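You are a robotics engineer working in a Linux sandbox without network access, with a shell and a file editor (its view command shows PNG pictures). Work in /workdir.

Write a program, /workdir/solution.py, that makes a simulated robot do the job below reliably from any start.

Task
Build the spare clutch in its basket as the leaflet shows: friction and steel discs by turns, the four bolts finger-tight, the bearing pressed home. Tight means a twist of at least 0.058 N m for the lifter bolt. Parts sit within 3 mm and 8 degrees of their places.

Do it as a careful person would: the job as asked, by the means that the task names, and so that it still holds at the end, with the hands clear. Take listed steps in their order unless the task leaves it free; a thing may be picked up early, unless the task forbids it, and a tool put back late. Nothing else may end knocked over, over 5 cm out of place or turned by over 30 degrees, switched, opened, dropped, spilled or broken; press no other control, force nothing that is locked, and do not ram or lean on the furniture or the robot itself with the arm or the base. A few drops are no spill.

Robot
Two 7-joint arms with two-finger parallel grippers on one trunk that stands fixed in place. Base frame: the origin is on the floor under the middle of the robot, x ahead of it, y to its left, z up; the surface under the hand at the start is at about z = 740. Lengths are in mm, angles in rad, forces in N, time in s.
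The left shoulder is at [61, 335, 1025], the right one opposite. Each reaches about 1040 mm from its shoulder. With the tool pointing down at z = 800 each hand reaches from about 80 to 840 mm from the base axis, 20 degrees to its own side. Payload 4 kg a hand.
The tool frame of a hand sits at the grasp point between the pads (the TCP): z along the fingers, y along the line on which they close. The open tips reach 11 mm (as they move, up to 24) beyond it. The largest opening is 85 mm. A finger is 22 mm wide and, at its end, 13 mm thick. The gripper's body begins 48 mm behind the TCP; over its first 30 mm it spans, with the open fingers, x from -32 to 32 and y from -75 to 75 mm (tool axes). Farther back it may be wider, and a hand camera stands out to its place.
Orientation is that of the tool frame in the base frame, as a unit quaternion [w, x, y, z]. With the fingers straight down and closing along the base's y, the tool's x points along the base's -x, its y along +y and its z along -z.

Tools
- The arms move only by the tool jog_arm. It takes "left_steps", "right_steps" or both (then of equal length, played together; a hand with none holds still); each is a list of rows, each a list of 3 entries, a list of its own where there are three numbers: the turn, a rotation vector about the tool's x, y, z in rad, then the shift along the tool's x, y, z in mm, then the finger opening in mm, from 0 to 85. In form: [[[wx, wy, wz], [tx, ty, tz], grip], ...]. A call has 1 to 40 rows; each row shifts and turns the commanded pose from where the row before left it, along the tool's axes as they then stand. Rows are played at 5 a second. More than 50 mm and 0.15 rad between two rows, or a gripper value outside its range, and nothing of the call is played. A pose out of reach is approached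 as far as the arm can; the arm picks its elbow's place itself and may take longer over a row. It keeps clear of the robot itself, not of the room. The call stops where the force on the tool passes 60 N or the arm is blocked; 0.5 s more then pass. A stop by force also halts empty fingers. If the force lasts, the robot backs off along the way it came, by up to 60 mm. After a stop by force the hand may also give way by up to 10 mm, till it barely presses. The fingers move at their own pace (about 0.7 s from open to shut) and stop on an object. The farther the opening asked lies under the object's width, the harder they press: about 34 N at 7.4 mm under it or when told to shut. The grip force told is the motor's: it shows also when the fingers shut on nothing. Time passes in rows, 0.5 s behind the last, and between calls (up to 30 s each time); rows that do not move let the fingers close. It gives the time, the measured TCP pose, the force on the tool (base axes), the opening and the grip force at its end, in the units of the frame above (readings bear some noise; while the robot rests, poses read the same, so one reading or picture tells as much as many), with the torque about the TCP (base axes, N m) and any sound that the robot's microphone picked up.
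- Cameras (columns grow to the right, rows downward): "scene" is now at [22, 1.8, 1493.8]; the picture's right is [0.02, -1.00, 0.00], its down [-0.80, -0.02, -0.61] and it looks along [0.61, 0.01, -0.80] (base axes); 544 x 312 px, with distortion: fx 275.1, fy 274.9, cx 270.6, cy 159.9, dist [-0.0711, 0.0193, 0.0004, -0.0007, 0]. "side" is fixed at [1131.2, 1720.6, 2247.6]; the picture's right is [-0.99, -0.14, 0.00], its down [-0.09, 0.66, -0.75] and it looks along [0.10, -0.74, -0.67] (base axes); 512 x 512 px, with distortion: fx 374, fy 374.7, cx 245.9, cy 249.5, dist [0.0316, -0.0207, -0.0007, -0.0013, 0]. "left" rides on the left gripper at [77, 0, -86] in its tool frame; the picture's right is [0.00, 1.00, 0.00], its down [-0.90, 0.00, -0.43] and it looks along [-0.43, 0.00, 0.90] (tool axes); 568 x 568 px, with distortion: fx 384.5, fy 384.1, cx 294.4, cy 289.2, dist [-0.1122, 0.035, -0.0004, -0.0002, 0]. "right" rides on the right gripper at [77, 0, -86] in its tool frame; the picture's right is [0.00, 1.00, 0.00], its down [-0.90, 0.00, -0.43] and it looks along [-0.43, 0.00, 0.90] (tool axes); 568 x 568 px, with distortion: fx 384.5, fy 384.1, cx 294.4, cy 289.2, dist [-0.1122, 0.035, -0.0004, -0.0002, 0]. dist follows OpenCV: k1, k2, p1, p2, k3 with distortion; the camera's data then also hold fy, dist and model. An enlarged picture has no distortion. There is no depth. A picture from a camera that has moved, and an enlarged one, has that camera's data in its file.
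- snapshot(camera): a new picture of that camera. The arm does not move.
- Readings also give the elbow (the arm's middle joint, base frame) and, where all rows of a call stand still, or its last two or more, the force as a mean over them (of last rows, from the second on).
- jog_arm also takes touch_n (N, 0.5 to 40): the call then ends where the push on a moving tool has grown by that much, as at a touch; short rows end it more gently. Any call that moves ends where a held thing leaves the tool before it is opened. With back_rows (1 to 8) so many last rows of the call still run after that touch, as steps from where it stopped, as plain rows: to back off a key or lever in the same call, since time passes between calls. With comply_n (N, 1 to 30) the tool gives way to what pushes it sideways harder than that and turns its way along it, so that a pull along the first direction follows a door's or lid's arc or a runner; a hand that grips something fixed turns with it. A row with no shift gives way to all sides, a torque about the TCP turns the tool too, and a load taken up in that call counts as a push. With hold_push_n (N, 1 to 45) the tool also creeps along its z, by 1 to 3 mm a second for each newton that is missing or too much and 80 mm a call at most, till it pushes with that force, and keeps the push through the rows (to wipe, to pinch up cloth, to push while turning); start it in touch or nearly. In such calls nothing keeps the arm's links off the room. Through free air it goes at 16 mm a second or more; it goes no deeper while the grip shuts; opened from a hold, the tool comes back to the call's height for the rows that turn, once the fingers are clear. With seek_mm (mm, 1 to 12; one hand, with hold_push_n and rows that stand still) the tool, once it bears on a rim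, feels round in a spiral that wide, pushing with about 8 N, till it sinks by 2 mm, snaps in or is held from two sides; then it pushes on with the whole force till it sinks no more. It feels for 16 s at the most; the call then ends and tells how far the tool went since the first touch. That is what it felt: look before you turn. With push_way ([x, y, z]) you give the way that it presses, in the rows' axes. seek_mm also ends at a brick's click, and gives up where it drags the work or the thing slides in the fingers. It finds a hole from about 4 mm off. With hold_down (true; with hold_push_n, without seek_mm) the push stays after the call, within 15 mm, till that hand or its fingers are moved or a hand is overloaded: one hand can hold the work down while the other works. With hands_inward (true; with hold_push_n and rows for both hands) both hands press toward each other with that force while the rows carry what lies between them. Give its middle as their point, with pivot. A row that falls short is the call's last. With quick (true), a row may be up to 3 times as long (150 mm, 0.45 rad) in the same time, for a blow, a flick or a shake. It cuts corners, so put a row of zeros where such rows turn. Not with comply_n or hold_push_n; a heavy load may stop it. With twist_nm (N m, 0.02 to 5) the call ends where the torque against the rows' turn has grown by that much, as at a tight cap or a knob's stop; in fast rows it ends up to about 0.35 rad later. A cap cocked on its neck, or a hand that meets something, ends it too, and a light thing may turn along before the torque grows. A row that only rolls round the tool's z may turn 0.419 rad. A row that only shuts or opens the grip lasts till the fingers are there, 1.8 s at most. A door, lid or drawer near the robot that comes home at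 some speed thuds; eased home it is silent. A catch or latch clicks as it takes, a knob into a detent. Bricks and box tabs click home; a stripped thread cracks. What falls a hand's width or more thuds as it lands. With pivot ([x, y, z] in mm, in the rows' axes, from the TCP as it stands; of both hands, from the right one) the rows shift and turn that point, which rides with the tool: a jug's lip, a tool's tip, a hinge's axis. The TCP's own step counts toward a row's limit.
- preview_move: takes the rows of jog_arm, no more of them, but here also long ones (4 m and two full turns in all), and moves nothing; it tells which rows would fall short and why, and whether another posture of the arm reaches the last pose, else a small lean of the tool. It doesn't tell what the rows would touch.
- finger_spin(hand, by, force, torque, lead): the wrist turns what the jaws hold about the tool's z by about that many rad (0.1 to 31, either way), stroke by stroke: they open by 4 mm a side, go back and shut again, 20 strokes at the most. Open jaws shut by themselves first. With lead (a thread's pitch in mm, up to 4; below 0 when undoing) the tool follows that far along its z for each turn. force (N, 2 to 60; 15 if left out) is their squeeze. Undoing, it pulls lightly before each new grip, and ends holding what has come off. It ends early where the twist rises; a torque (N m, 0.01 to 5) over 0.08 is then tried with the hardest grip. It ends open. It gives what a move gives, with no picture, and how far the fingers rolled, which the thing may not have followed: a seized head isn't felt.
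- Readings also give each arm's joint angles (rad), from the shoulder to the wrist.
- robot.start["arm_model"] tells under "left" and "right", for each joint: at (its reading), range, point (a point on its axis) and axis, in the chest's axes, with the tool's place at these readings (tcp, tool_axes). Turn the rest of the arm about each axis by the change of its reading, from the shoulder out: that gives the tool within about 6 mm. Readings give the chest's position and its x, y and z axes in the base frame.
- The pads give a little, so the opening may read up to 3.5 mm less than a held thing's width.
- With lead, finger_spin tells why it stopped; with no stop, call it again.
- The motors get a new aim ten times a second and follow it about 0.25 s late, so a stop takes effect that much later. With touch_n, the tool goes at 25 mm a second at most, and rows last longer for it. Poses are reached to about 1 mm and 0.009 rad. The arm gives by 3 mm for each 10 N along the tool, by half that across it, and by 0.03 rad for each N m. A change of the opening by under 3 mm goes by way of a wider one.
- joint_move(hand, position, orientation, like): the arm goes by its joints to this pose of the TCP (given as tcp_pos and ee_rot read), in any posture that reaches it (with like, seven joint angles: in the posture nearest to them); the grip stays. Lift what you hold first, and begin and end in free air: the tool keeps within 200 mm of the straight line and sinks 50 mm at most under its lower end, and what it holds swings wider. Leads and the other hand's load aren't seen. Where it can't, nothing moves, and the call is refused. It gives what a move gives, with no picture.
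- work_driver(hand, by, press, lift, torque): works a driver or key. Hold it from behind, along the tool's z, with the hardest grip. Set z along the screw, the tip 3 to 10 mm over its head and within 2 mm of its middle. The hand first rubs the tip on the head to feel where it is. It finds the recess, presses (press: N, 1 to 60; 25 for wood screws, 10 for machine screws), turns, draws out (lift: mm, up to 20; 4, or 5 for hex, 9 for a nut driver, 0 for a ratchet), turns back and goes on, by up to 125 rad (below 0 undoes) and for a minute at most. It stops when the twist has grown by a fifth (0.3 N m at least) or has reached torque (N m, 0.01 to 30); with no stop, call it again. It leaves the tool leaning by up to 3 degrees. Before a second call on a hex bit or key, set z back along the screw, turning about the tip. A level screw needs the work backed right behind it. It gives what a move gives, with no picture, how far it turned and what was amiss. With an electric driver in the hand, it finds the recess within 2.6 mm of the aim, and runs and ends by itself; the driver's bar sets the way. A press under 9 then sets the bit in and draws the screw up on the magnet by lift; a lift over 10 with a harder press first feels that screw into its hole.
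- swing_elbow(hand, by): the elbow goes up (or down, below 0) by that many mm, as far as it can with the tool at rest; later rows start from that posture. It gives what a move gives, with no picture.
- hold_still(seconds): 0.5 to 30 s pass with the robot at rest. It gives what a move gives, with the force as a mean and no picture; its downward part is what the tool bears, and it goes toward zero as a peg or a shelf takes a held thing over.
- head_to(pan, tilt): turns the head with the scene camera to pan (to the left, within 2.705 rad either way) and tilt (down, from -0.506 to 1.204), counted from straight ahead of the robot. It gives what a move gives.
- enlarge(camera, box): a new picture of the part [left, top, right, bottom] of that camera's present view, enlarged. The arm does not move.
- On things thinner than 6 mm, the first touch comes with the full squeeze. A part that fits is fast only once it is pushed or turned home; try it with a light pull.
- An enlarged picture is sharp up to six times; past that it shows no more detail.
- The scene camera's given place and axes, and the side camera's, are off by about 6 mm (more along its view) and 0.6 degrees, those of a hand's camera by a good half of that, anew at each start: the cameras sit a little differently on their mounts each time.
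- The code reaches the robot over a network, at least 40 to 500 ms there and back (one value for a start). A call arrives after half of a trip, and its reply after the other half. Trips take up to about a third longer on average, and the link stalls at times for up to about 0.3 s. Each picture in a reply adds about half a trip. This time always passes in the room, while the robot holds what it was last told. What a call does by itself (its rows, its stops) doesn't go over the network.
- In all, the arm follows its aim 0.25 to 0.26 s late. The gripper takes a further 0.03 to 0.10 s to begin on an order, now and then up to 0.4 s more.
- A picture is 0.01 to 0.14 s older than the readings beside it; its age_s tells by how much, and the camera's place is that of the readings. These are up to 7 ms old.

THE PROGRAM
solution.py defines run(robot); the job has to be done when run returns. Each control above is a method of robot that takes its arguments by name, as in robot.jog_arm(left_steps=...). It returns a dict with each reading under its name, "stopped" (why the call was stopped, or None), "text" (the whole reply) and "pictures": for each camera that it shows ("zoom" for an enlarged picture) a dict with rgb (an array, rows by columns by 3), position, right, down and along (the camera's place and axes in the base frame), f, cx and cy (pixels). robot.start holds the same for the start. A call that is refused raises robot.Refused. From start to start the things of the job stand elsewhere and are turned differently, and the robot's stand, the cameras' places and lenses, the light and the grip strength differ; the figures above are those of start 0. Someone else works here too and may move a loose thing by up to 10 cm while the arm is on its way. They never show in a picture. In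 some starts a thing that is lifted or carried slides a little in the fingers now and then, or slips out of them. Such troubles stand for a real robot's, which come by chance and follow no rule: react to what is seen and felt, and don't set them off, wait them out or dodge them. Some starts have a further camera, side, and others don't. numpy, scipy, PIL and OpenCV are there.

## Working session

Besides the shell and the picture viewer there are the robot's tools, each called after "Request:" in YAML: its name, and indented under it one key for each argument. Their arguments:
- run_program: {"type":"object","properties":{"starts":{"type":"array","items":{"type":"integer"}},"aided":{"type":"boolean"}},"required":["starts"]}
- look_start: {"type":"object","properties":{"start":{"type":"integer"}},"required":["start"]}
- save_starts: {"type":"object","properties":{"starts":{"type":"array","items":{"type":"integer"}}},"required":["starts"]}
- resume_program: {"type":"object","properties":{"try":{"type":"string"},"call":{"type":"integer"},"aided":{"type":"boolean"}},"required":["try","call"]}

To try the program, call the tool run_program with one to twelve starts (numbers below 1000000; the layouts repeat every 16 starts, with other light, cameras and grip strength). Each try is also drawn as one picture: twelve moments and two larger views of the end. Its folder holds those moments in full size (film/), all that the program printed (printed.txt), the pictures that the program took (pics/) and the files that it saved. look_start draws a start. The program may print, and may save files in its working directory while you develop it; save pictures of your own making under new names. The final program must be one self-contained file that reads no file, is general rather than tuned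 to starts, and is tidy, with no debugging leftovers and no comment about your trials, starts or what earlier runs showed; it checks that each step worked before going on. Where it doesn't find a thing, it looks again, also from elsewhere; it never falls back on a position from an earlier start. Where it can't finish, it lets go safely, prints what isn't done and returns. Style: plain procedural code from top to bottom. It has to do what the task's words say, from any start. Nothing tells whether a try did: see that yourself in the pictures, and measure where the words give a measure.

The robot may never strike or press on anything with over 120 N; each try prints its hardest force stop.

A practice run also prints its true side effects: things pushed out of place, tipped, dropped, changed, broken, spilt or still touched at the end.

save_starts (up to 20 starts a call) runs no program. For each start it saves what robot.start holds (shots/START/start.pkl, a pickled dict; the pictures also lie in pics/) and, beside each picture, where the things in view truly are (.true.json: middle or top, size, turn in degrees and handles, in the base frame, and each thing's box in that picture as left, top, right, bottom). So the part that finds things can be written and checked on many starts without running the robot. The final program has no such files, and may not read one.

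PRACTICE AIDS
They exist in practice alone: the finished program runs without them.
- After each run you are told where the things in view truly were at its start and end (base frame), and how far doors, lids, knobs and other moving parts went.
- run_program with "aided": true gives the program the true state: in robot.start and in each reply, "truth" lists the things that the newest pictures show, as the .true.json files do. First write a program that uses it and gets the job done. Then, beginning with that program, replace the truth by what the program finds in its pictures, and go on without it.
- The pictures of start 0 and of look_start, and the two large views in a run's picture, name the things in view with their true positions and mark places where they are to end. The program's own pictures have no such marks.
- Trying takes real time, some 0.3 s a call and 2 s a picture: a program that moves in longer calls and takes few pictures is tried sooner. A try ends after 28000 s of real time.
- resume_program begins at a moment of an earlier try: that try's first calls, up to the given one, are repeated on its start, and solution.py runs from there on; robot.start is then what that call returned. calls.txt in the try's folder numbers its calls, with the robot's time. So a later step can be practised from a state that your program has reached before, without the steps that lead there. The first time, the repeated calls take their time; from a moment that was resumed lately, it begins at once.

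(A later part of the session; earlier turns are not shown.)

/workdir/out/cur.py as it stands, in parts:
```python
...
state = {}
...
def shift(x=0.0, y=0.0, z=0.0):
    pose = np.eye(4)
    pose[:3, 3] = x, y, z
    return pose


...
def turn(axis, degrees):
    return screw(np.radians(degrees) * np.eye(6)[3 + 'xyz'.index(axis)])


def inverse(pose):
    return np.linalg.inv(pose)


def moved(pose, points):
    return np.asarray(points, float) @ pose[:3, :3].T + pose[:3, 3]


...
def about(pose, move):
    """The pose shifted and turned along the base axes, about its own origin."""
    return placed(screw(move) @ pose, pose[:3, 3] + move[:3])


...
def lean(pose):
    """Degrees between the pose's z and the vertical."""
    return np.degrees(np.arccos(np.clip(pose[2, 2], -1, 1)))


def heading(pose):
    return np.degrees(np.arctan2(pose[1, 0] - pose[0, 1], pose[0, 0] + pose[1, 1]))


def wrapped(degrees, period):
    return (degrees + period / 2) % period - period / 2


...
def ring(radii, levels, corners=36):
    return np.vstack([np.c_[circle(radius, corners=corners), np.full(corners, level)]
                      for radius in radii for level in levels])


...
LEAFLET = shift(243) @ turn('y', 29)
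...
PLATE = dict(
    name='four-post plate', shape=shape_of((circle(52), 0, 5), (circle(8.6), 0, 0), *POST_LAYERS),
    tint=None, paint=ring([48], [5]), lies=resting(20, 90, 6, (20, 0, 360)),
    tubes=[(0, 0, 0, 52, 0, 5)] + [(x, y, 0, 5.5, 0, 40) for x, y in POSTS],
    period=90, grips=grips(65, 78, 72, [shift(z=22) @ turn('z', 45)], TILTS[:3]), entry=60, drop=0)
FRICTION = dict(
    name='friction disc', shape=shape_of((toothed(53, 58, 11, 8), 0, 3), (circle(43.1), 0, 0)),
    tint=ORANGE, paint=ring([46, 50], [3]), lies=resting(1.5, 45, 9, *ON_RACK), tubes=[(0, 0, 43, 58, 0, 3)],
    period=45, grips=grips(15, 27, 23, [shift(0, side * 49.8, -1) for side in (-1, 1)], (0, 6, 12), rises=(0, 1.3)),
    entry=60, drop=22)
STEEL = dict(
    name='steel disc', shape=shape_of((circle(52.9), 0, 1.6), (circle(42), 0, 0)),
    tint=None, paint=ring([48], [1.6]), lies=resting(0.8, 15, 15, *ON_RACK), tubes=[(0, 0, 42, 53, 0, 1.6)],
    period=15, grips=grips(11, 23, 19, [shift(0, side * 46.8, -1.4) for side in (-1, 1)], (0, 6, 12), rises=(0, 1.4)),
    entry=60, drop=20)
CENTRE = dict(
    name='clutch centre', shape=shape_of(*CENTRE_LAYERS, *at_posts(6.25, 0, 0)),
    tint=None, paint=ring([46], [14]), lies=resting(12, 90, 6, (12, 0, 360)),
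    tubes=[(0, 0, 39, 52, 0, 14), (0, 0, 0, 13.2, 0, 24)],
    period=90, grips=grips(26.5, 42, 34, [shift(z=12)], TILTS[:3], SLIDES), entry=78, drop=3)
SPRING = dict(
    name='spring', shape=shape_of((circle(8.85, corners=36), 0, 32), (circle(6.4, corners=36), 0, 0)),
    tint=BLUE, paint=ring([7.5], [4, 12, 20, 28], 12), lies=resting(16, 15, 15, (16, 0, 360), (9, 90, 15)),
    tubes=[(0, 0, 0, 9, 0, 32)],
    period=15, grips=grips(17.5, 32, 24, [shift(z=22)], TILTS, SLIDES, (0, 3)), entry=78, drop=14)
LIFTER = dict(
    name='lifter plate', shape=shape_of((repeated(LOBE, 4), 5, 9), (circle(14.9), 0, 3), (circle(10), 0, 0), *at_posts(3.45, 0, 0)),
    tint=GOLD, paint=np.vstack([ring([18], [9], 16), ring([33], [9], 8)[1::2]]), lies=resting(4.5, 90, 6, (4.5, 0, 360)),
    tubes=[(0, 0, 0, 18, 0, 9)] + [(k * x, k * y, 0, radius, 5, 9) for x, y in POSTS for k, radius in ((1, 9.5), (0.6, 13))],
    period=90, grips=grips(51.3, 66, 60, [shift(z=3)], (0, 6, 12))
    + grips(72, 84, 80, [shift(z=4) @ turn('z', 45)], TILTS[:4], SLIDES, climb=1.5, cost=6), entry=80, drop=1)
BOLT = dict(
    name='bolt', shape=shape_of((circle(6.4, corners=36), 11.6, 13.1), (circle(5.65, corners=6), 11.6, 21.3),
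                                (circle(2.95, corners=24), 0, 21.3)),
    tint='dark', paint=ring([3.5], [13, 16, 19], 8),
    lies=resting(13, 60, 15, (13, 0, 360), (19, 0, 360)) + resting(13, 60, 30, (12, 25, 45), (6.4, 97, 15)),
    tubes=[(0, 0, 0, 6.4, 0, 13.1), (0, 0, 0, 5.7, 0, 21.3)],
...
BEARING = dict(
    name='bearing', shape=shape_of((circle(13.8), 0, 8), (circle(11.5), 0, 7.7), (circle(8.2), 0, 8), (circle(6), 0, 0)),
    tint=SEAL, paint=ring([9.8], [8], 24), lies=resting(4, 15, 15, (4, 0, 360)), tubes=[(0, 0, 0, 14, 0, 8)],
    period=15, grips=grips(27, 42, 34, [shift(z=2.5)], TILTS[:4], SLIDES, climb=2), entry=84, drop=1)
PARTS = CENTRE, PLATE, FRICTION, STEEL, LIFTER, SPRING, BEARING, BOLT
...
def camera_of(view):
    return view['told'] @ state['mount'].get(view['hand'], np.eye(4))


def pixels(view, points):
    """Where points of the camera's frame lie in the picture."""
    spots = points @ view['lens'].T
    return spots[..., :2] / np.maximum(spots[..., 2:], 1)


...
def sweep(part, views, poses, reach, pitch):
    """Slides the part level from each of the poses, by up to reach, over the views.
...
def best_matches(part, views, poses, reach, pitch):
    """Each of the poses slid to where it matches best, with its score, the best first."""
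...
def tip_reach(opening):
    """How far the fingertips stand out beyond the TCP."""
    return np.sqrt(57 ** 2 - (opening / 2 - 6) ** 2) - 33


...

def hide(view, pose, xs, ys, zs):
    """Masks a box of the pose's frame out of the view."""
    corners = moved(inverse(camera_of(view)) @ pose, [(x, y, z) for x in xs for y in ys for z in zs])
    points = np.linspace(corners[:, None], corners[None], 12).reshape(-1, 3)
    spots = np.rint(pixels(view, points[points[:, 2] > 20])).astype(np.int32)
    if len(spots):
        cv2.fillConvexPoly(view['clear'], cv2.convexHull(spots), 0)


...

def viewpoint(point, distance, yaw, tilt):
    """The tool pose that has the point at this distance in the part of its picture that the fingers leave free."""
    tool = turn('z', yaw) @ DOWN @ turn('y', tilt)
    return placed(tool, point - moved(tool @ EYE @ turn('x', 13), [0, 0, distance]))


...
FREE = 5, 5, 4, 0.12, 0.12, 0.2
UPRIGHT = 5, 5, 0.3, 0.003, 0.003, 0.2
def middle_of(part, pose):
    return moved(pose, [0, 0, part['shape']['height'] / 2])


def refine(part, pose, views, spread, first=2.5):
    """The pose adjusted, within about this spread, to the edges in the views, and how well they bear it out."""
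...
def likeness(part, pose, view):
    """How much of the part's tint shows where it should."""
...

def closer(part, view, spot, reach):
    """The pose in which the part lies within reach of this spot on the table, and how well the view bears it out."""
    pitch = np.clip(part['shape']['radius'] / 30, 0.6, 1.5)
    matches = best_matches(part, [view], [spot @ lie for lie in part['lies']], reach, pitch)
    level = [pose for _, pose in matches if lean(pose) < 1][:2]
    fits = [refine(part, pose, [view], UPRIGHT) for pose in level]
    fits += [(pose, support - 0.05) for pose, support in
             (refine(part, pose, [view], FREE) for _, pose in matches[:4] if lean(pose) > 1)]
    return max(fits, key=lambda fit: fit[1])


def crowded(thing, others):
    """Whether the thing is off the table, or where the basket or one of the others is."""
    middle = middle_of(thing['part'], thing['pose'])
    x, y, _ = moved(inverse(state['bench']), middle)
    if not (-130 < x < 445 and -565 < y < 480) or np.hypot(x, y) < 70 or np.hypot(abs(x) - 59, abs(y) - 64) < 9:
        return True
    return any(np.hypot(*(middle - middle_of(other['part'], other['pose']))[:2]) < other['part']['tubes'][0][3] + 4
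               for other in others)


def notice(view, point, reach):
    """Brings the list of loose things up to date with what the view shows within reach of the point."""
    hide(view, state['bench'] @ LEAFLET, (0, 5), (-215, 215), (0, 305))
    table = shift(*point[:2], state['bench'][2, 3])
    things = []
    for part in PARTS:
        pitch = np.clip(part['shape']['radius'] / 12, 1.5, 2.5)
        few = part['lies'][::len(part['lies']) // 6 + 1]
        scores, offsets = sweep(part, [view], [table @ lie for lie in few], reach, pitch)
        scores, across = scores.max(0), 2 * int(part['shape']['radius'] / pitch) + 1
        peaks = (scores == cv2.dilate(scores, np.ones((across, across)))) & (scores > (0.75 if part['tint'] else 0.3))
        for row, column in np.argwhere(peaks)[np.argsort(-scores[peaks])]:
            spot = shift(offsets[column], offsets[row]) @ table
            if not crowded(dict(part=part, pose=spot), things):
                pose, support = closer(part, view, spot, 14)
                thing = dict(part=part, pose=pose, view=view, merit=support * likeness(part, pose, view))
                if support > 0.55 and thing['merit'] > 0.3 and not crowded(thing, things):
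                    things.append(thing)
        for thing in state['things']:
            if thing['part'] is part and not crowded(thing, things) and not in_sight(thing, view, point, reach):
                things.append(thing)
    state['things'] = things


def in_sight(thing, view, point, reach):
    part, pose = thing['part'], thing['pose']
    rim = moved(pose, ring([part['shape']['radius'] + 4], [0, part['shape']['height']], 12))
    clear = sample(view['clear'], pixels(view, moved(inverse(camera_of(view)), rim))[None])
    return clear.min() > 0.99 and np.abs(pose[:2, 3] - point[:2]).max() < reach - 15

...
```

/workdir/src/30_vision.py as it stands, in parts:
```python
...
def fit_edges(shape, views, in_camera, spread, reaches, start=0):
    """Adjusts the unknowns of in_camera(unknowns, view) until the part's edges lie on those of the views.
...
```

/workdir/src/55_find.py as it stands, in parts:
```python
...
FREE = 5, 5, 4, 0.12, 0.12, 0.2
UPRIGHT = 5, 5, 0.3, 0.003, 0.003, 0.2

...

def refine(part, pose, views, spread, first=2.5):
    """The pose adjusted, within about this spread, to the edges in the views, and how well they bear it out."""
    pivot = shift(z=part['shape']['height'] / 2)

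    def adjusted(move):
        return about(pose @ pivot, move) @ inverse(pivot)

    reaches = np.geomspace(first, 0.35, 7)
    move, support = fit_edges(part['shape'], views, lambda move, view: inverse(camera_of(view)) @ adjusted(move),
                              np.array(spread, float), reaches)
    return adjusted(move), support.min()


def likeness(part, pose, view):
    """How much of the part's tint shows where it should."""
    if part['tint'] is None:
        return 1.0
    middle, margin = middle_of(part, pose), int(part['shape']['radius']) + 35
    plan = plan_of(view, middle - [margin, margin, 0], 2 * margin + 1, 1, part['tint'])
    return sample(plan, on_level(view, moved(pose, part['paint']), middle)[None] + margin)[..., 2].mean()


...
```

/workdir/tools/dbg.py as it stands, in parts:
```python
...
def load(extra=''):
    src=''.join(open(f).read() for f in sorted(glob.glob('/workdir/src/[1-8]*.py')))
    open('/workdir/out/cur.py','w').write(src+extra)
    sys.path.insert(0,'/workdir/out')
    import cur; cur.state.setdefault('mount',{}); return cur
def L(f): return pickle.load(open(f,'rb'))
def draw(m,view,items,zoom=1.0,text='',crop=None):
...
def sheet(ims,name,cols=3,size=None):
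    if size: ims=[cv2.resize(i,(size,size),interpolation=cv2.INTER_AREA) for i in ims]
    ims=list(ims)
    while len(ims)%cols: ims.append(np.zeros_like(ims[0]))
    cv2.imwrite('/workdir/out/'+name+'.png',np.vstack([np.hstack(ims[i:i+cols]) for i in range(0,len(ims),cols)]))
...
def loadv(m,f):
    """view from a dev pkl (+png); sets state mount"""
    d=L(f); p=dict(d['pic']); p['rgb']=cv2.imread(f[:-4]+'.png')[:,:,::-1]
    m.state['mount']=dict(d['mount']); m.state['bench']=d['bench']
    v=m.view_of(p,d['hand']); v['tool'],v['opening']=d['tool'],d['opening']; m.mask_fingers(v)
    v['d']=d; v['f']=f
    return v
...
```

```bash
cd /workdir && python - <<'E'
p='src/55_find.py'; s=open(p).read()
old=s[s.index("def closer"):s.index("def crowded")]
new='''def closer(part, views, spot, reach, tries):
    """The pose in which the part lies within reach of this spot on the table, and how well the views bear it out."""
    def fitted(pose):
        pose, support = refine(part, pose, views, UPRIGHT if lean(pose) < 1 else FREE)
        return pose, support - 0.05 * (lean(pose) > 1)

    pitch = np.clip(part['shape']['radius'] / 30, 0.6, 1.5)
    poses = [pose for _, pose in best_matches(part, views, [spot @ lie for lie in part['lies']], reach, pitch)]
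    poses = [pose for pose in poses if lean(pose) < 1][:tries] + [pose for pose in poses[:2 * tries] if lean(pose) > 1]
    best = max(map(fitted, poses), key=lambda fit: fit[1])
    turns = np.arange(1, 2 * tries - 1) * part['period'] / (2 * tries - 1) if part['period'] > 15 else []
    return max([best] + [fitted(best[0] @ turn('z', yaw)) for yaw in turns], key=lambda fit: fit[1])


'''
s=s.replace(old,new)
old=s[s.index("def notice"):s.index("def in_sight")]
new='''def notice(view, point, reach):
    """Brings the list of loose things up to date with what the view shows within reach of the point."""
    hide(view, box(state['bench'] @ LEAFLET, (0, 5), (-215, 215), (0, 305)))
    table, rest = shift(*point[:2], state['bench'][2, 3]), dict(view, clear=view['clear'].copy())
    things = []
    for part in PARTS:
        pitch = np.clip(part['shape']['radius'] / 12, 1.5, 2.5)
        few = part['lies'][::len(part['lies']) // 6 + 1]
        scores, offsets = sweep(part, [rest], [table @ lie for lie in few], reach, pitch)
        scores, across = scores.max(0), 2 * int(part['shape']['radius'] / pitch) + 1
        peaks = (scores == cv2.dilate(scores, np.ones((across, across)))) & (scores > part['glimpse'])
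        for row, column in np.argwhere(peaks)[np.argsort(-scores[peaks])][:8]:
            spot = shift(offsets[column], offsets[row]) @ table
            if not crowded(dict(part=part, pose=spot), things):
                pose, support = closer(part, [rest], spot, 14, 1)
                thing = dict(part=part, pose=pose, view=view, merit=support + 0.3 * likeness(part, pose, rest))
                if support > 0.5 and thing['merit'] > 0.72 + 0.15 * (part['tint'] is None) and not crowded(thing, things):
                    things.append(thing)
        for thing in state['things']:
            if thing['part'] is part and not crowded(thing, things) and not in_sight(thing, view, point, reach):
                things.append(thing)
        for thing in things:
            _, _, hollow, radius, _, top = thing['part']['tubes'][0]
            if not hollow:
                hide(rest, moved(thing['pose'], ring([radius + 1], [0, top], 12)))
    state['things'] = things


'''
s=s.replace(old,new); open(p,'w').write(s)
p='src/50_look.py'; s=open(p).read()
old=s[s.index("def hide"):s.index("def viewpoint")]
new='''def box(pose, xs, ys, zs):
    return moved(pose, [(x, y, z) for x in xs for y in ys for z in zs])


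def hide(view, corners):
    """Masks the solid with these corners out of the view."""
    corners = moved(inverse(camera_of(view)), corners)
    points = np.linspace(corners[:, None], corners[None], 12).reshape(-1, 3)
    spots = np.rint(pixels(view, points[points[:, 2] > 20])).astype(np.int32)
    if len(spots):
        cv2.fillConvexPoly(view['clear'], cv2.convexHull(spots), 0)


def mask_fingers(view):
    half, tip, grow = view['opening'] / 2, tip_reach(view['opening']), 0.8 if view['hand'] in state['mount'] else 8
    for side in (-1, 1):
        for wide, inner, outer, low, high in ((11, 0, 7.5, 0, -38), (11, 5, 13.5, -6, -38), (20, -2, 45, -38, -80)):
            hide(view, box(view['tool'], (-wide - grow, wide + grow),
                           (side * (half + inner - grow), side * (half + outer + grow)), (tip + low + grow, tip + high)))


'''
s=s.replace(old,new); open(p,'w').write(s)
p='src/25_parts.py'; s=open(p).read()
s=s.replace("tint=None, paint","tint=None, glimpse=0.3, paint").replace("tint='dark', paint","tint='dark', glimpse=0.6, paint")
for t in ('ORANGE','BLUE','GOLD','SEAL'): s=s.replace("tint=%s, paint"%t,"tint=%s, glimpse=0.8, paint"%t)
s=s.replace("tubes=[(0, 0, 39, 52, 0, 14), (0, 0, 0, 13.2, 0, 24)]","tubes=[(0, 0, 0, 52, 0, 4), (0, 0, 39, 52, 0, 14), (0, 0, 0, 13.2, 0, 24)]")
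open(p,'w').write(s)
E
cat > out/close.py <<'E'
import sys,time; sys.path.insert(0,'/workdir/tools')
from dbg import *
m=load()
from cur import *
NM={'four-post plate':PLATE,'friction disc':FRICTION,'plain steel disc':STEEL,'clutch centre':CENTRE,'lifter plate':LIFTER,'clutch spring':SPRING,'lifter bolt':BOLT,'orange ball bearing':BEARING}
rng=np.random.default_rng(0); R={}; ims=[]; fs=sorted(glob.glob('/workdir/runs/014_start*/v*.pkl'))
for f,g in zip(fs,fs[1:]):
    t=L(f)['tag']
    if not isinstance(t,tuple) or t!=L(g)['tag'] or not any(k in t[0] for k in sys.argv[1:]): continue
    part=NM[t[0]]
    if part is not BOLT and t[3]==0 and rng.random()<0.4: continue
    vs=[loadv(m,f),loadv(m,g)]; t0=time.process_time(); pose,sup=closer(part,vs,shift(t[1][0]+3,t[1][1]-2,state['bench'][2,3]),10,3); mid=middle_of(part,pose)
    e=np.r_[mid-t[1],wrapped(heading(pose)-t[2],part['period']) if part['period']>15 else 0,lean(pose)-t[3],sup,likeness(part,pose,vs[1]),time.process_time()-t0]
    R.setdefault(t[0],[]).append(e)
    if np.abs(e[:2]).max()>2 or abs(e[2])>2 or abs(e[3])>5 or abs(e[4])>3 or sup<0.5 or (t[3] and part is BOLT):
        print(f[-18:-4],t[0],e); ims+=[draw(m,v,[(part['shape'],pose)],1,f[-18:-4],crop=300) for v in vs]
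for k,E in R.items():
    E=np.array(E); print(k,len(E),'mean',E.mean(0),'sd',E.std(0),'min',E.min(0)[-3:])
if ims: sheet(ims[:24],'c_'+sys.argv[1],6)
E
export OMP_NUM_THREADS=1 OPENBLAS_NUM_THREADS=1; (python out/close.py bolt > out/d0.txt 2>&1 &); sleep 2; python out/close.py disc plate centre spring; sleep 10; cat out/d0.txt
```

```text
14_start0/v039 lifter plate [-0.8  -0.12 -0.02 -0.44  0.03  0.43  0.91  2.37]
14_start0/v045 clutch spring [-0.31 -0.23  0.61  0.    0.03  0.49  0.94  1.87]
14_start0/v047 four-post plate [-0.03 -0.09  0.4   0.49  0.05  0.4   1.    1.86]
14_start1/v033 clutch spring [0.17 0.08 0.38 0.   0.1  0.47 0.97 1.96]
14_start1/v035 clutch spring [-0.12 -0.56  0.2   0.    0.04  0.43  0.94  1.87]
14_start1/v039 lifter plate [-0.5   0.73  0.25 -0.27  0.08  0.32  0.98  2.35]
4_start12/v016 plain steel disc [-0.16 -0.46  0.58  0.    0.08  0.39  1.    1.48]
4_start14/v018 plain steel disc [-0.75  0.83 -1.1   0.   -0.41  0.48  1.    1.38]
4_start14/v031 clutch spring [ 0.4   0.2  -0.45  0.    0.07  0.36  0.91  2.05]
4_start15/v018 plain steel disc [-1.07  0.6  -1.65  0.   -0.19  0.46  1.    1.52]
4_start15/v045 four-post plate [-0.04 -0.25  0.03 -0.28  0.09  0.39  1.    2.1 ]
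14_start2/v018 friction disc [  1.    -1.01   0.15 -12.14   0.06   0.52   0.82   2.74]
14_start2/v035 clutch spring [ 0.31  0.55 -0.29  0.    0.06  0.46  0.87  1.9 ]
14_start3/v039 clutch spring [0.02 0.38 1.07 0.   0.04 0.49 0.91 1.71]
14_start5/v018 plain steel disc [-0.97  1.35  0.3   0.    0.04  0.46  1.    1.35]
14_start5/v045 four-post plate [-0.36 -0.21  0.12  0.1   0.11  0.41  1.    2.26]
14_start6/v012 plain steel disc [ 1.14 -0.18 -0.69  0.    0.81  0.47  1.    1.74]
14_start8/v014 plain steel disc [-0.01 -1.01 -0.68  0.    0.23  0.48  1.    0.99]
14_start8/v047 clutch centre [-0.07 -0.8  -1.02  0.18  0.1   0.49  1.    2.56]
friction disc 21 mean [-0.22 -0.03  0.16 -0.73  0.2   0.62  0.94  2.43] sd [0.53 0.91 0.55 2.56 0.28 0.07 0.04 0.55] min [0.5  0.82 1.49]
plain steel disc 16 mean [-0.36  0.28 -0.62  0.    0.17  0.53  1.    1.43] sd [0.61 0.95 0.57 0.   0.31 0.07 0.   0.21] min [0.39 1.   0.99]
clutch spring 33 mean [ 0.09 -0.15  0.21  0.    0.08  0.56  0.92  1.8 ] sd [0.49 0.41 0.47 0.   0.04 0.07 0.04 0.3 ] min [0.36 0.81 1.14]
lifter plate 9 mean [-0.09  0.1   0.01 -0.04  0.07  0.63  0.89  1.91] sd [0.45 0.36 0.53 0.27 0.04 0.15 0.09 0.38] min [0.32 0.76 1.31]
four-post plate 6 mean [ 0.12 -0.2   0.04 -0.13  0.08  0.53  1.    1.97] sd [0.3  0.34 0.22 0.38 0.03 0.14 0.   0.19] min [0.39 1.   1.64]
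clutch centre 5 mean [-0.26 -0.24 -0.47  0.03  0.07  0.64  1.    2.55] sd [0.26 0.32 0.31 0.19 0.02 0.08 0.   0.27] min [0.49 1.   2.25]
14_start0/v029 lifter bolt [ -0.68   0.07   0.07 -11.1    0.01   0.51   0.94   2.95]
14_start0/v033 lifter bolt [ -0.2   -0.58   0.14 -13.14   0.     0.49   0.95   3.08]
4_start15/v033 lifter bolt [-1.97 -0.72 -5.08 15.21 -3.98  0.25  0.62  2.69]
4_start15/v037 lifter bolt [-0.03 -0.7  -0.08  7.38  0.02  0.55  0.65  2.69]
14_start6/v039 lifter bolt [-0.03  0.52 -0.28  0.83 -0.36  0.63  0.95  2.28]
14_start8/v039 lifter bolt [ 0.01 -0.86 -0.62 -3.26  0.03  0.48  1.    2.98]
lifter bolt 44 mean [-0.09 -0.14 -0.43  0.5  -0.07  0.65  0.88  2.78] sd [0.43 0.41 0.79 4.1  0.6  0.09 0.19 0.46] min [0.25 0.42 1.56]
```

View /workdir/out/c_bolt.png

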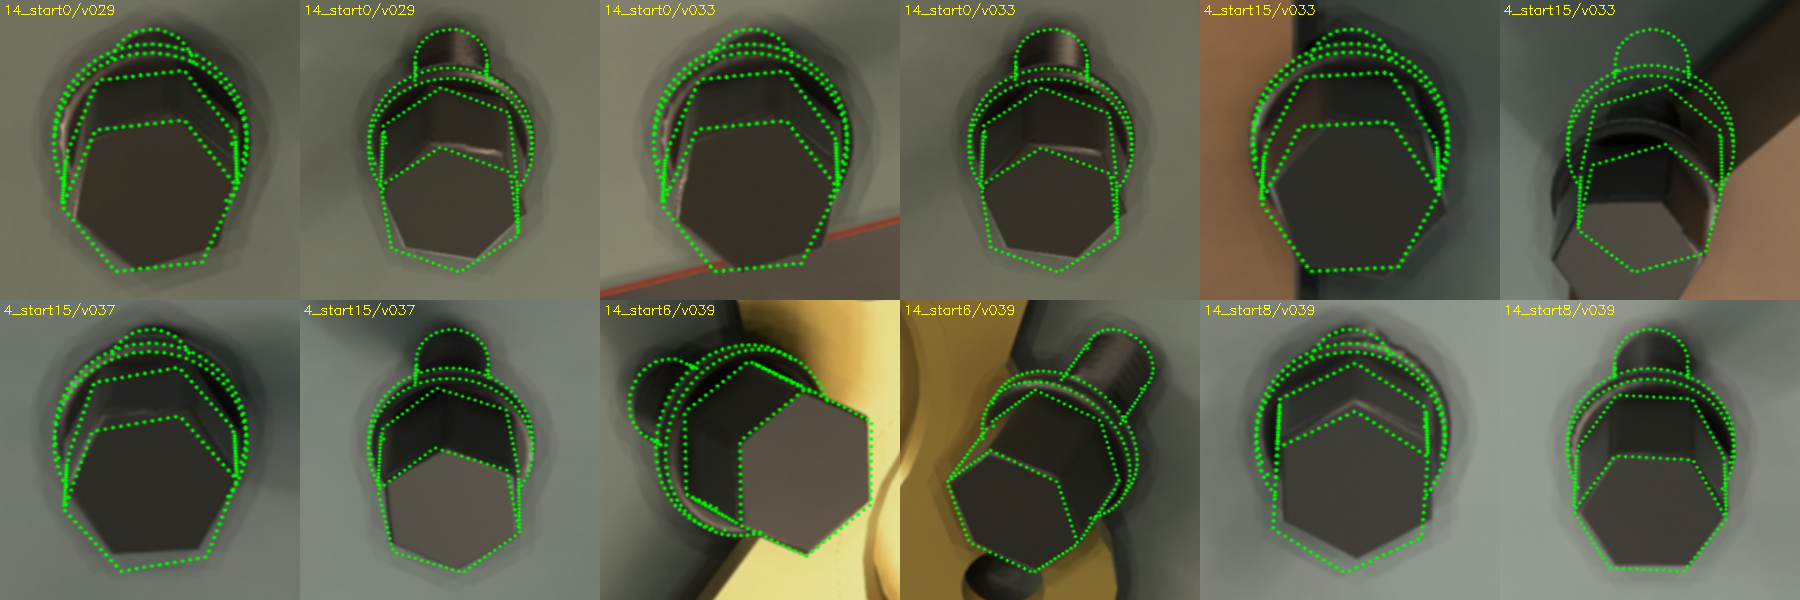

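```bash
cd /workdir && python - <<'E'
p='src/55_find.py'; s=open(p).read()
old=s[s.index("def refine"):s.index("def likeness")]
new='''def refine(part, pose, views, spread, first=2.5):
    """The pose adjusted, within about this spread, to the edges in the views, and how well they bear it out.

    The last view decides where the part is: one taken from another posture of the arm may be a little off.
    """
    pivot = shift(z=part['shape']['height'] / 2)

    def adjusted(move):
        return about(pose @ pivot, move[:6]) @ inverse(pivot)

    def in_camera(move, view):
        return shift(*move[6:] * (view is not views[-1])) @ inverse(camera_of(view)) @ adjusted(move)

    spread = np.r_[spread, [0.4, 0.4][:2 * len(views) - 2]]
    move, support = fit_edges(part['shape'], views, in_camera, spread, np.geomspace(first, 0.35, 7))
    return adjusted(move), support.min()


'''
s=s.replace(old,new)
s=s.replace("""    poses = [pose for pose in poses if lean(pose) < 1][:tries] + [pose for pose in poses[:2 * tries] if lean(pose) > 1]
    best = max(map(fitted, poses), key=lambda fit: fit[1])
""","""    level = {round(pose[2, 3]): pose for pose in poses[::-1] if lean(pose) < 1}
    best = max(map(fitted, [*level.values(), *(pose for pose in poses[:2 * tries] if lean(pose) > 1)]), key=lambda fit: fit[1])
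""")
s=s.replace("UPRIGHT = 5, 5, 0.3,","UPRIGHT = 5, 5, 0.5,")
open(p,'w').write(s)
E
export OMP_NUM_THREADS=1 OPENBLAS_NUM_THREADS=1; (python out/close.py bolt > out/d0.txt 2>&1; python out/det.py 15 2 14 6 >> out/d0.txt 2>&1 &) & sleep 2; python out/close.py disc plate centre spring; sleep 100; cat out/d0.txt
```

```text
friction disc 21 mean [-0.23  0.04  0.29 -0.15  0.14  0.7   0.95  2.32] sd [0.63 0.9  0.44 0.18 0.14 0.04 0.03 0.45] min [0.61 0.85 1.6 ]
plain steel disc 16 mean [-0.28  0.26 -0.68  0.    0.15  0.59  1.    1.37] sd [0.59 1.   0.4  0.   0.26 0.04 0.   0.28] min [0.51 1.   0.84]
clutch spring 33 mean [ 0.02 -0.   -0.11  0.    0.07  0.63  0.92  1.78] sd [0.45 0.47 0.4  0.   0.04 0.04 0.04 0.31] min [0.51 0.81 1.1 ]
lifter plate 9 mean [-0.11  0.26 -0.12  0.01  0.07  0.8   0.89  1.46] sd [0.41 0.31 0.27 0.24 0.04 0.02 0.09 0.21] min [0.76 0.76 1.13]
four-post plate 6 mean [-0.31 -0.05  0.05 -0.13  0.08  0.71  1.    1.34] sd [0.68 0.42 0.16 0.38 0.05 0.04 0.   0.22] min [0.67 1.   1.03]
clutch centre 5 mean [-0.16 -0.25 -0.26  0.04  0.04  0.7   1.    1.79] sd [0.14 0.32 0.28 0.18 0.02 0.02 0.   0.32] min [0.67 1.   1.26]
4_start15/v033 lifter bolt [-0.12 -0.91  0.01  0.85 -3.92  0.61  0.26  2.29]
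14_start6/v039 lifter bolt [-0.07  0.45 -0.42  4.95 -1.43  0.64  0.95  3.72]
lifter bolt 44 mean [-0.03 -0.13 -0.38  0.43 -0.09  0.71  0.87  2.56] sd [0.34 0.44 0.34 1.75 0.62 0.03 0.21 0.44] min [0.61 0.26 1.77]
    v026 MISS bolt [  65. -404.    5.]
15 37s [1, 1, 3, 2, 1, 4, 1, 3] min merit 0.72
2 37s [1, 1, 3, 2, 1, 4, 1, 4] min merit 0.89
    v025 FALSE bolt [ 125. -153.   11.] m0.83 l0
14 37s [1, 1, 3, 2, 1, 4, 1, 4] min merit 0.92
6 29s [1, 1, 3, 2, 1, 4, 1, 4] min merit 0.80
```

```bash
cd /workdir && for r in 011 012 013; do echo == $r; cut -c1-330 runs/${r}_start0/printed.txt | tail -n 32; done; ls runs/013_start0
```

```text
== 011
== 012
== 013
b_done.pkl
b_done.png
bear0.pkl
bear0.png
bear_above.pkl
bear_above.png
bear_held.pkl
bear_held.png
bear_in.pkl
bear_in.png
bear_set.pkl
bear_set.png
bear_touch.pkl
bear_touch.png
calls.txt
film
film.png
log.txt
pics
printed.txt
solution.py
```

```bash
cd /workdir && for r in 012 013; do echo == $r; cut -c1-260 runs/${r}_start0/log.txt | tail -n 30; done; tail -n 40 runs/013_start0/solution.py | cut -c1-200
```

```text
== 012
70   fine r p 534.4 19.7 848.0 | e -0.2 -0.4 0.4 | F -0.4 0.4 -1.7 | M 0.01 0.00 0.02 | w 51.3 33.3 t 333.2  
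  truth {'name': 'lifter plate', 'centre': [534.0, 20.0, 830.0], 'yaw': -180.0, 'tilt': 0, 'foot_top_z': [826.0, 835.0]}
72 go r p 535.6 19.5 836.3 | e 0.0 0.0 0.0 | F 0.2 0.1 0.4 | M -0.02 -0.01 0.00 | w 51.3 33.3 t 335.9 row 5: the force on the tool changed by as much as was asked 
  truth {'name': 'lifter plate', 'centre': [536.0, 19.0, 819.0], 'yaw': -180.0, 'tilt': 0, 'foot_top_z': [814.0, 823.0]}
74 go r p 535.6 19.5 836.3 | e 0.0 0.0 0.0 | F -0.3 0.3 0.2 | M -0.03 -0.02 -0.01 | w 62.0 0.0 t 337.6  
75 go r p 536.0 20.6 886.9 | e 0.4 1.1 0.6 | F 0.8 0.1 0.7 | M 0.02 0.02 0.01 | w 62.0 0.1 t 338.9  
  truth {'name': 'lifter plate', 'centre': [536.0, 19.0, 819.0], 'yaw': -180.0, 'tilt': 0, 'foot_top_z': [814.0, 823.0]}
78 jm r p 581.8 -275.8 880.1 | e -0.2 -0.8 0.1 | F 0.4 0.1 -0.6 | M -0.01 0.02 -0.05 | w 62.0 0.1 t 344.6  
79 go r p 581.7 -277.2 791.7 | e -0.3 -2.2 0.2 | F 0.0 0.0 0.9 | M 0.02 0.01 0.02 | w 26.4 0.1 t 346.0  
80 land r p 582.4 -276.8 777.4 | e 0.4 -1.8 -0.1 | F 0.9 -0.8 -0.2 | M 0.01 0.01 0.01 | w 26.4 0.0 t 347.0  
81   jm r p 582.2 -275.2 777.4 | e 0.2 -0.2 -0.1 | F -0.2 0.3 0.6 | M 0.00 -0.01 0.03 | w 26.4 0.1 t 348.1  
82 go r p 582.2 -275.3 777.4 | e 0.2 -0.3 -0.1 | F -0.6 0.8 -0.4 | M 0.01 -0.02 -0.02 | w 10.0 33.9 t 349.5  
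83 go r p 581.7 -275.3 879.3 | e -0.3 -0.3 -0.7 | F 1.0 -0.3 -0.2 | M -0.03 0.00 -0.01 | w 10.0 33.7 t 351.4  
  truth {'name': 'lifter bolt', 'centre': [582.0, -276.0, 853.0], 'yaw': 124.0, 'tilt': 0, 'foot_top_z': [842.0, 863.0]}
86 jm r p 553.8 39.2 880.0 | e -0.3 0.1 0.0 | F -0.1 -0.7 1.0 | M 0.03 0.03 -0.02 | w 10.0 34.0 t 358.2  
87 land r p 555.1 38.3 865.2 | e 1.0 -0.8 -0.3 | F -0.1 0.6 1.0 | M 0.00 -0.03 0.00 | w 10.0 34.0 t 359.3  
88   jm r p 553.7 39.1 865.1 | e -0.4 0.0 -0.4 | F 0.2 -0.1 -0.2 | M 0.02 -0.02 -0.04 | w 10.0 33.3 t 360.3  
  truth {'name': 'lifter bolt', 'centre': [554.0, 39.0, 839.0], 'yaw': 124.0, 'tilt': 0, 'foot_top_z': [828.0, 849.0]}
91 go r p 554.1 39.0 853.8 | e 0.0 0.0 0.0 | F 0.7 0.5 0.5 | M 0.00 0.01 -0.01 | w 10.0 34.2 t 364.1 row 8: the force on the tool changed by as much as was asked 
  truth {'name': 'lifter bolt', 'centre': [554.0, 39.0, 827.0], 'yaw': 124.0, 'tilt': 0, 'foot_top_z': [816.0, 838.0]}
   TEXT ['hardest press of base, trunk or arm so far: 60 N', 'stops so far: 2', "stopped in row 8 (right hand): the force on the tool changed by as much as was asked; the commanded pose now lies on the row's line, as far along as the tool got"]
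94 spin r p 553.7 39.8 851.4 | e 0.0 0.0 0.0 | F -0.4 0.1 0.0 | M -0.03 -0.02 -0.03 | w 15.9 0.1 t 425.2  
   TEXT ['hardest press of base, trunk or arm so far: 60 N', 'stops so far: 2', 'fingers rolled: 15.184', 'strokes: 6']
  truth {'name': 'lifter bolt', 'centre': [554.0, 40.0, 825.0], 'yaw': -25.0, 'tilt': 0, 'foot_top_z': [814.0, 835.0]}
['stopped', 'text', 'time_s', 'left_tcp_pos', 'left_ee_rot', 'left_force', 'left_mean force', 'left_moment', 'left_grip_width', 'left_grasp_force', 'left_joint angles', 'left_elbow', 'right_tcp_pos', 'right_ee_rot', 'right_force', 'right_mean force', 'right_mo
96 spin r p 552.9 40.0 849.0 | e 0.0 0.0 0.0 | F -0.7 -0.9 0.0 | M -0.01 -0.01 -0.03 | w 15.9 0.1 t 494.6  
   TEXT ['hardest press of base, trunk or arm so far: 60 N', 'stops so far: 2', 'fingers rolled: 15.708', 'strokes: 6']
  truth {'name': 'lifter bolt', 'centre': [553.0, 40.0, 822.0], 'yaw': 154.0, 'tilt': 0, 'foot_top_z': [811.0, 833.0]}
['stopped', 'text', 'time_s', 'left_tcp_pos', 'left_ee_rot', 'left_force', 'left_mean force', 'left_moment', 'left_grip_width', 'left_grasp_force', 'left_joint angles', 'left_elbow', 'right_tcp_pos', 'right_ee_rot', 'right_force', 'right_mean force', 'right_mo
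98 go r p 554.0 39.8 889.7 | e 1.1 -0.2 0.7 | F -0.1 0.2 -0.5 | M 0.01 0.02 0.00 | w 19.7 0.1 t 496.6  
== 013
20 land r p 535.6 20.7 856.5 | e 0.6 0.7 -0.4 | F -0.3 0.1 0.7 | M -0.01 0.03 -0.02 | w 27.1 33.6 t 572.5  
21   jm r p 535.5 20.2 856.6 | e 0.5 0.2 -0.3 | F -0.4 -0.1 -0.4 | M -0.04 -0.03 0.02 | w 27.1 33.6 t 573.7  
22   fine r p 534.4 20.4 857.5 | e -0.2 0.5 0.3 | F 1.2 -0.3 -0.3 | M -0.01 0.04 -0.01 | w 27.1 33.9 t 574.8  
23   fine r p 535.6 19.3 856.6 | e 0.5 -0.3 -0.2 | F 0.3 0.4 -0.3 | M -0.02 0.01 0.02 | w 27.1 33.7 t 575.8  
  truth {'name': 'orange ball bearing', 'centre': [538.0, 19.0, 834.0], 'yaw': 105.0, 'tilt': 0, 'foot_top_z': [830.0, 838.0]}
26 go r p 535.1 19.2 849.6 | e 0.0 0.0 0.0 | F -0.8 0.5 -0.3 | M -0.02 0.00 -0.02 | w 27.1 34.1 t 579.0 row 7: the force on the tool changed by as much as was asked 
  truth {'name': 'orange ball bearing', 'centre': [538.0, 19.0, 827.0], 'yaw': 105.0, 'tilt': 0, 'foot_top_z': [823.0, 831.0]}
   TEXT ['hardest press of base, trunk or arm so far: 60 N', 'stops so far: 2', "stopped in row 7 (right hand): the force on the tool changed by as much as was asked; the commanded pose now lies on the row's line, as far along as the tool got"]
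29 go r p 535.2 19.2 849.5 | e 0.1 0.0 -0.1 | F 0.0 -0.6 0.0 | M 0.00 -0.02 -0.03 | w 39.7 0.0 t 581.4  
30 go r p 534.9 19.5 873.0 | e -0.2 0.3 -1.6 | F 0.2 -0.1 0.0 | M 0.01 -0.01 -0.03 | w 39.7 0.2 t 582.5  
  truth {'name': 'orange ball bearing', 'centre': [536.0, 20.0, 825.0], 'yaw': 104.0, 'tilt': 24, 'foot_top_z': [814.0, 837.0]}
32 go r p 535.0 19.6 873.5 | e -0.1 0.4 -1.1 | F 0.2 0.5 1.0 | M 0.01 -0.01 0.00 | w 0.0 25.9 t 584.4  
34 go r p 534.6 19.5 848.9 | e 0.0 0.0 0.0 | F 0.7 0.7 1.5 | M 0.04 0.00 0.02 | w 0.0 25.5 t 588.9 row 15: the force on the tool changed by as much as was asked 
  truth {'name': 'orange ball bearing', 'centre': [534.0, 20.0, 821.0], 'yaw': 105.0, 'tilt': 0, 'foot_top_z': [817.0, 825.0]}
   TEXT ['heard: snap', 'hardest press of base, trunk or arm so far: 60 N', 'stops so far: 2', "stopped in row 15 (right hand): the force on the tool changed by as much as was asked; the commanded pose now lies on the row's line, as far along as the tool got"]
36 push r p 534.7 19.7 848.9 | e 0.0 0.0 0.0 | F -3.9 -2.5 13.8 | M -0.11 0.19 0.03 | w 0.0 24.3 t 593.2  
   TEXT ['hardest press of base, trunk or arm so far: 60 N', 'stops so far: 2']
  truth {'name': 'orange ball bearing', 'centre': [534.0, 20.0, 821.0], 'yaw': 105.0, 'tilt': 0, 'foot_top_z': [817.0, 825.0]}
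  truth {'name': 'lifter plate', 'centre': [534.0, 20.0, 819.0], 'yaw': 174.0, 'tilt': 0, 'foot_top_z': [814.0, 823.0]}
39 push r p 534.9 19.9 848.8 | e 0.0 0.0 0.0 | F -7.4 -7.2 29.9 | M -0.25 0.38 -0.01 | w 0.0 23.7 t 598.0  
   TEXT ['hardest press of base, trunk or arm so far: 60 N', 'stops so far: 2']
  truth {'name': 'orange ball bearing', 'centre': [535.0, 21.0, 821.0], 'yaw': 105.0, 'tilt': 0, 'foot_top_z': [817.0, 825.0]}
  truth {'name': 'lifter plate', 'centre': [535.0, 21.0, 819.0], 'yaw': 174.0, 'tilt': 0, 'foot_top_z': [814.0, 823.0]}
42 push r p 535.1 20.0 848.8 | e 0.0 0.0 0.0 | F -11.5 -10.6 44.3 | M -0.35 0.57 0.01 | w 0.0 24.3 t 602.9  
   TEXT ['hardest press of base, trunk or arm so far: 60 N', 'stops so far: 2']
  truth {'name': 'orange ball bearing', 'centre': [535.0, 21.0, 821.0], 'yaw': 105.0, 'tilt': 0, 'foot_top_z': [817.0, 825.0]}
  truth {'name': 'lifter plate', 'centre': [535.0, 21.0, 819.0], 'yaw': 174.0, 'tilt': 0, 'foot_top_z': [814.0, 823.0]}
45 go r p 534.7 19.5 859.1 | e -0.4 -0.5 -29.7 | F 0.6 0.2 0.4 | M 0.01 -0.01 -0.03 | w 0.0 25.5 t 605.0  
  truth {'name': 'orange ball bearing', 'centre': [535.0, 21.0, 821.0], 'yaw': 105.0, 'tilt': 0, 'foot_top_z': [817.0, 825.0]}
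  truth {'name': 'lifter plate', 'centre': [535.0, 21.0, 819.0], 'yaw': 174.0, 'tilt': 0, 'foot_top_z': [814.0, 823.0]}
            S['r']=S['robot'].joint_move(hand=h,position=p.tolist(),orientation=R2quat(R),like=S['r'][h+'_joint angles']); rep(h,'  jm')
        else: go(h,S['cmd'][h][0]+0.7*e,tag='  fine')
def roll(h,yaw_from,yaw_to,p=None,g=None):
    n=int(np.ceil(abs(yaw_to-yaw_from)/150))or 1
    p0=S['cmd'][h][0]; p=p0 if p is None else np.array(p,float)
    for i in range(1,n+1): go(h,p0+(p-p0)*i/n,down(np.radians(yaw_from+(yaw_to-yaw_from)*i/n)),g)
B=np.array([535,20,0.]); D=np.radians
def last(name,P):
    T=S['robot'].snapshot(camera='right')['truth']; T=T['things'] if isinstance(T,dict) else T
    c=[t for t in T if name in t['name']]
    t=min(c,key=lambda t:np.hypot(*(np.array(t['centre'])-P)[:2])) if c else None
    log('  truth',t and {k:v for k,v in t.items() if k not in ('size','box')})
def spin(h,Q,n=4):
    for i in range(n):
        S['r']=S['robot'].finger_spin(hand=h,by=31,lead=1.0,torque=0.08); S['cmd'][h]=pose(h); rep(h,'spin'); extra(); log('q',S['r'][h+'_joint angles'],S['r'][h+'_elbow'])
        st=S['r']['stopped']; fr=S['r'].get('fingers rolled'); last('bolt',Q)
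        if st or float(fr)<10: break
def run(robot):
    init(robot); h='right'; a=19.09
    Q=B+[a,a,0]
    p=pose(h)[0]
    land(h,[554,39.5,849],g=20)
    spin(h,Q)
    spin(h,Q,1)
    rel(h,[0,0,40],g=20); zoom(h,B+[0,0,820],45,'b_done')
    P=np.array([689,-336,0.]); z=743.5+tip(28); R=down(D(180))
    jm(h,P+[0,0,880],R); zoom(h,P+[0,0,744],25,'bear0'); last('bearing',P)
    go(h,P+[0,0,z+14],g=44); land(h,P+[0,0,z],n=2); go(h,g=0); go(h,P+[0,0,880],step=25); last('bearing',P)
    zoom(h,pose(h)[0]+[0,0,-23],25,'bear_held')
    jm(h,B+[0,0,880],R); land(h,B+[0,0,z+90],n=3); last('bearing',B)
    zoom(h,pose(h)[0]+[0,0,-30],30,'bear_above')
    rel(h,[0,0,-18],step=2,touch_n=4); last('bearing',B); extra()
    zoom(h,pose(h)[0]+[0,0,-23],25,'bear_touch')
    go(h,g=40); rel(h,[0,0,25]); last('bearing',B); go(h,g=0)
    zoom(h,B+[0,0,822],35,'bear_set')
    rel(h,[0,0,-30],step=2,touch_n=5); last('bearing',B); extra()
    for f in (15,30,45):
        S['r']=robot.jog_arm(right_steps=[[[0,0,0],[0,0,0],0]]*15,hold_push_n=f); S['cmd'][h]=pose(h); rep(h,'push'); extra(); last('bearing',B); last('lifter plate',B)
    rel(h,[0,0,40]); last('bearing',B); last('lifter plate',B)
    zoom(h,B+[0,0,822],35,'bear_in')
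```

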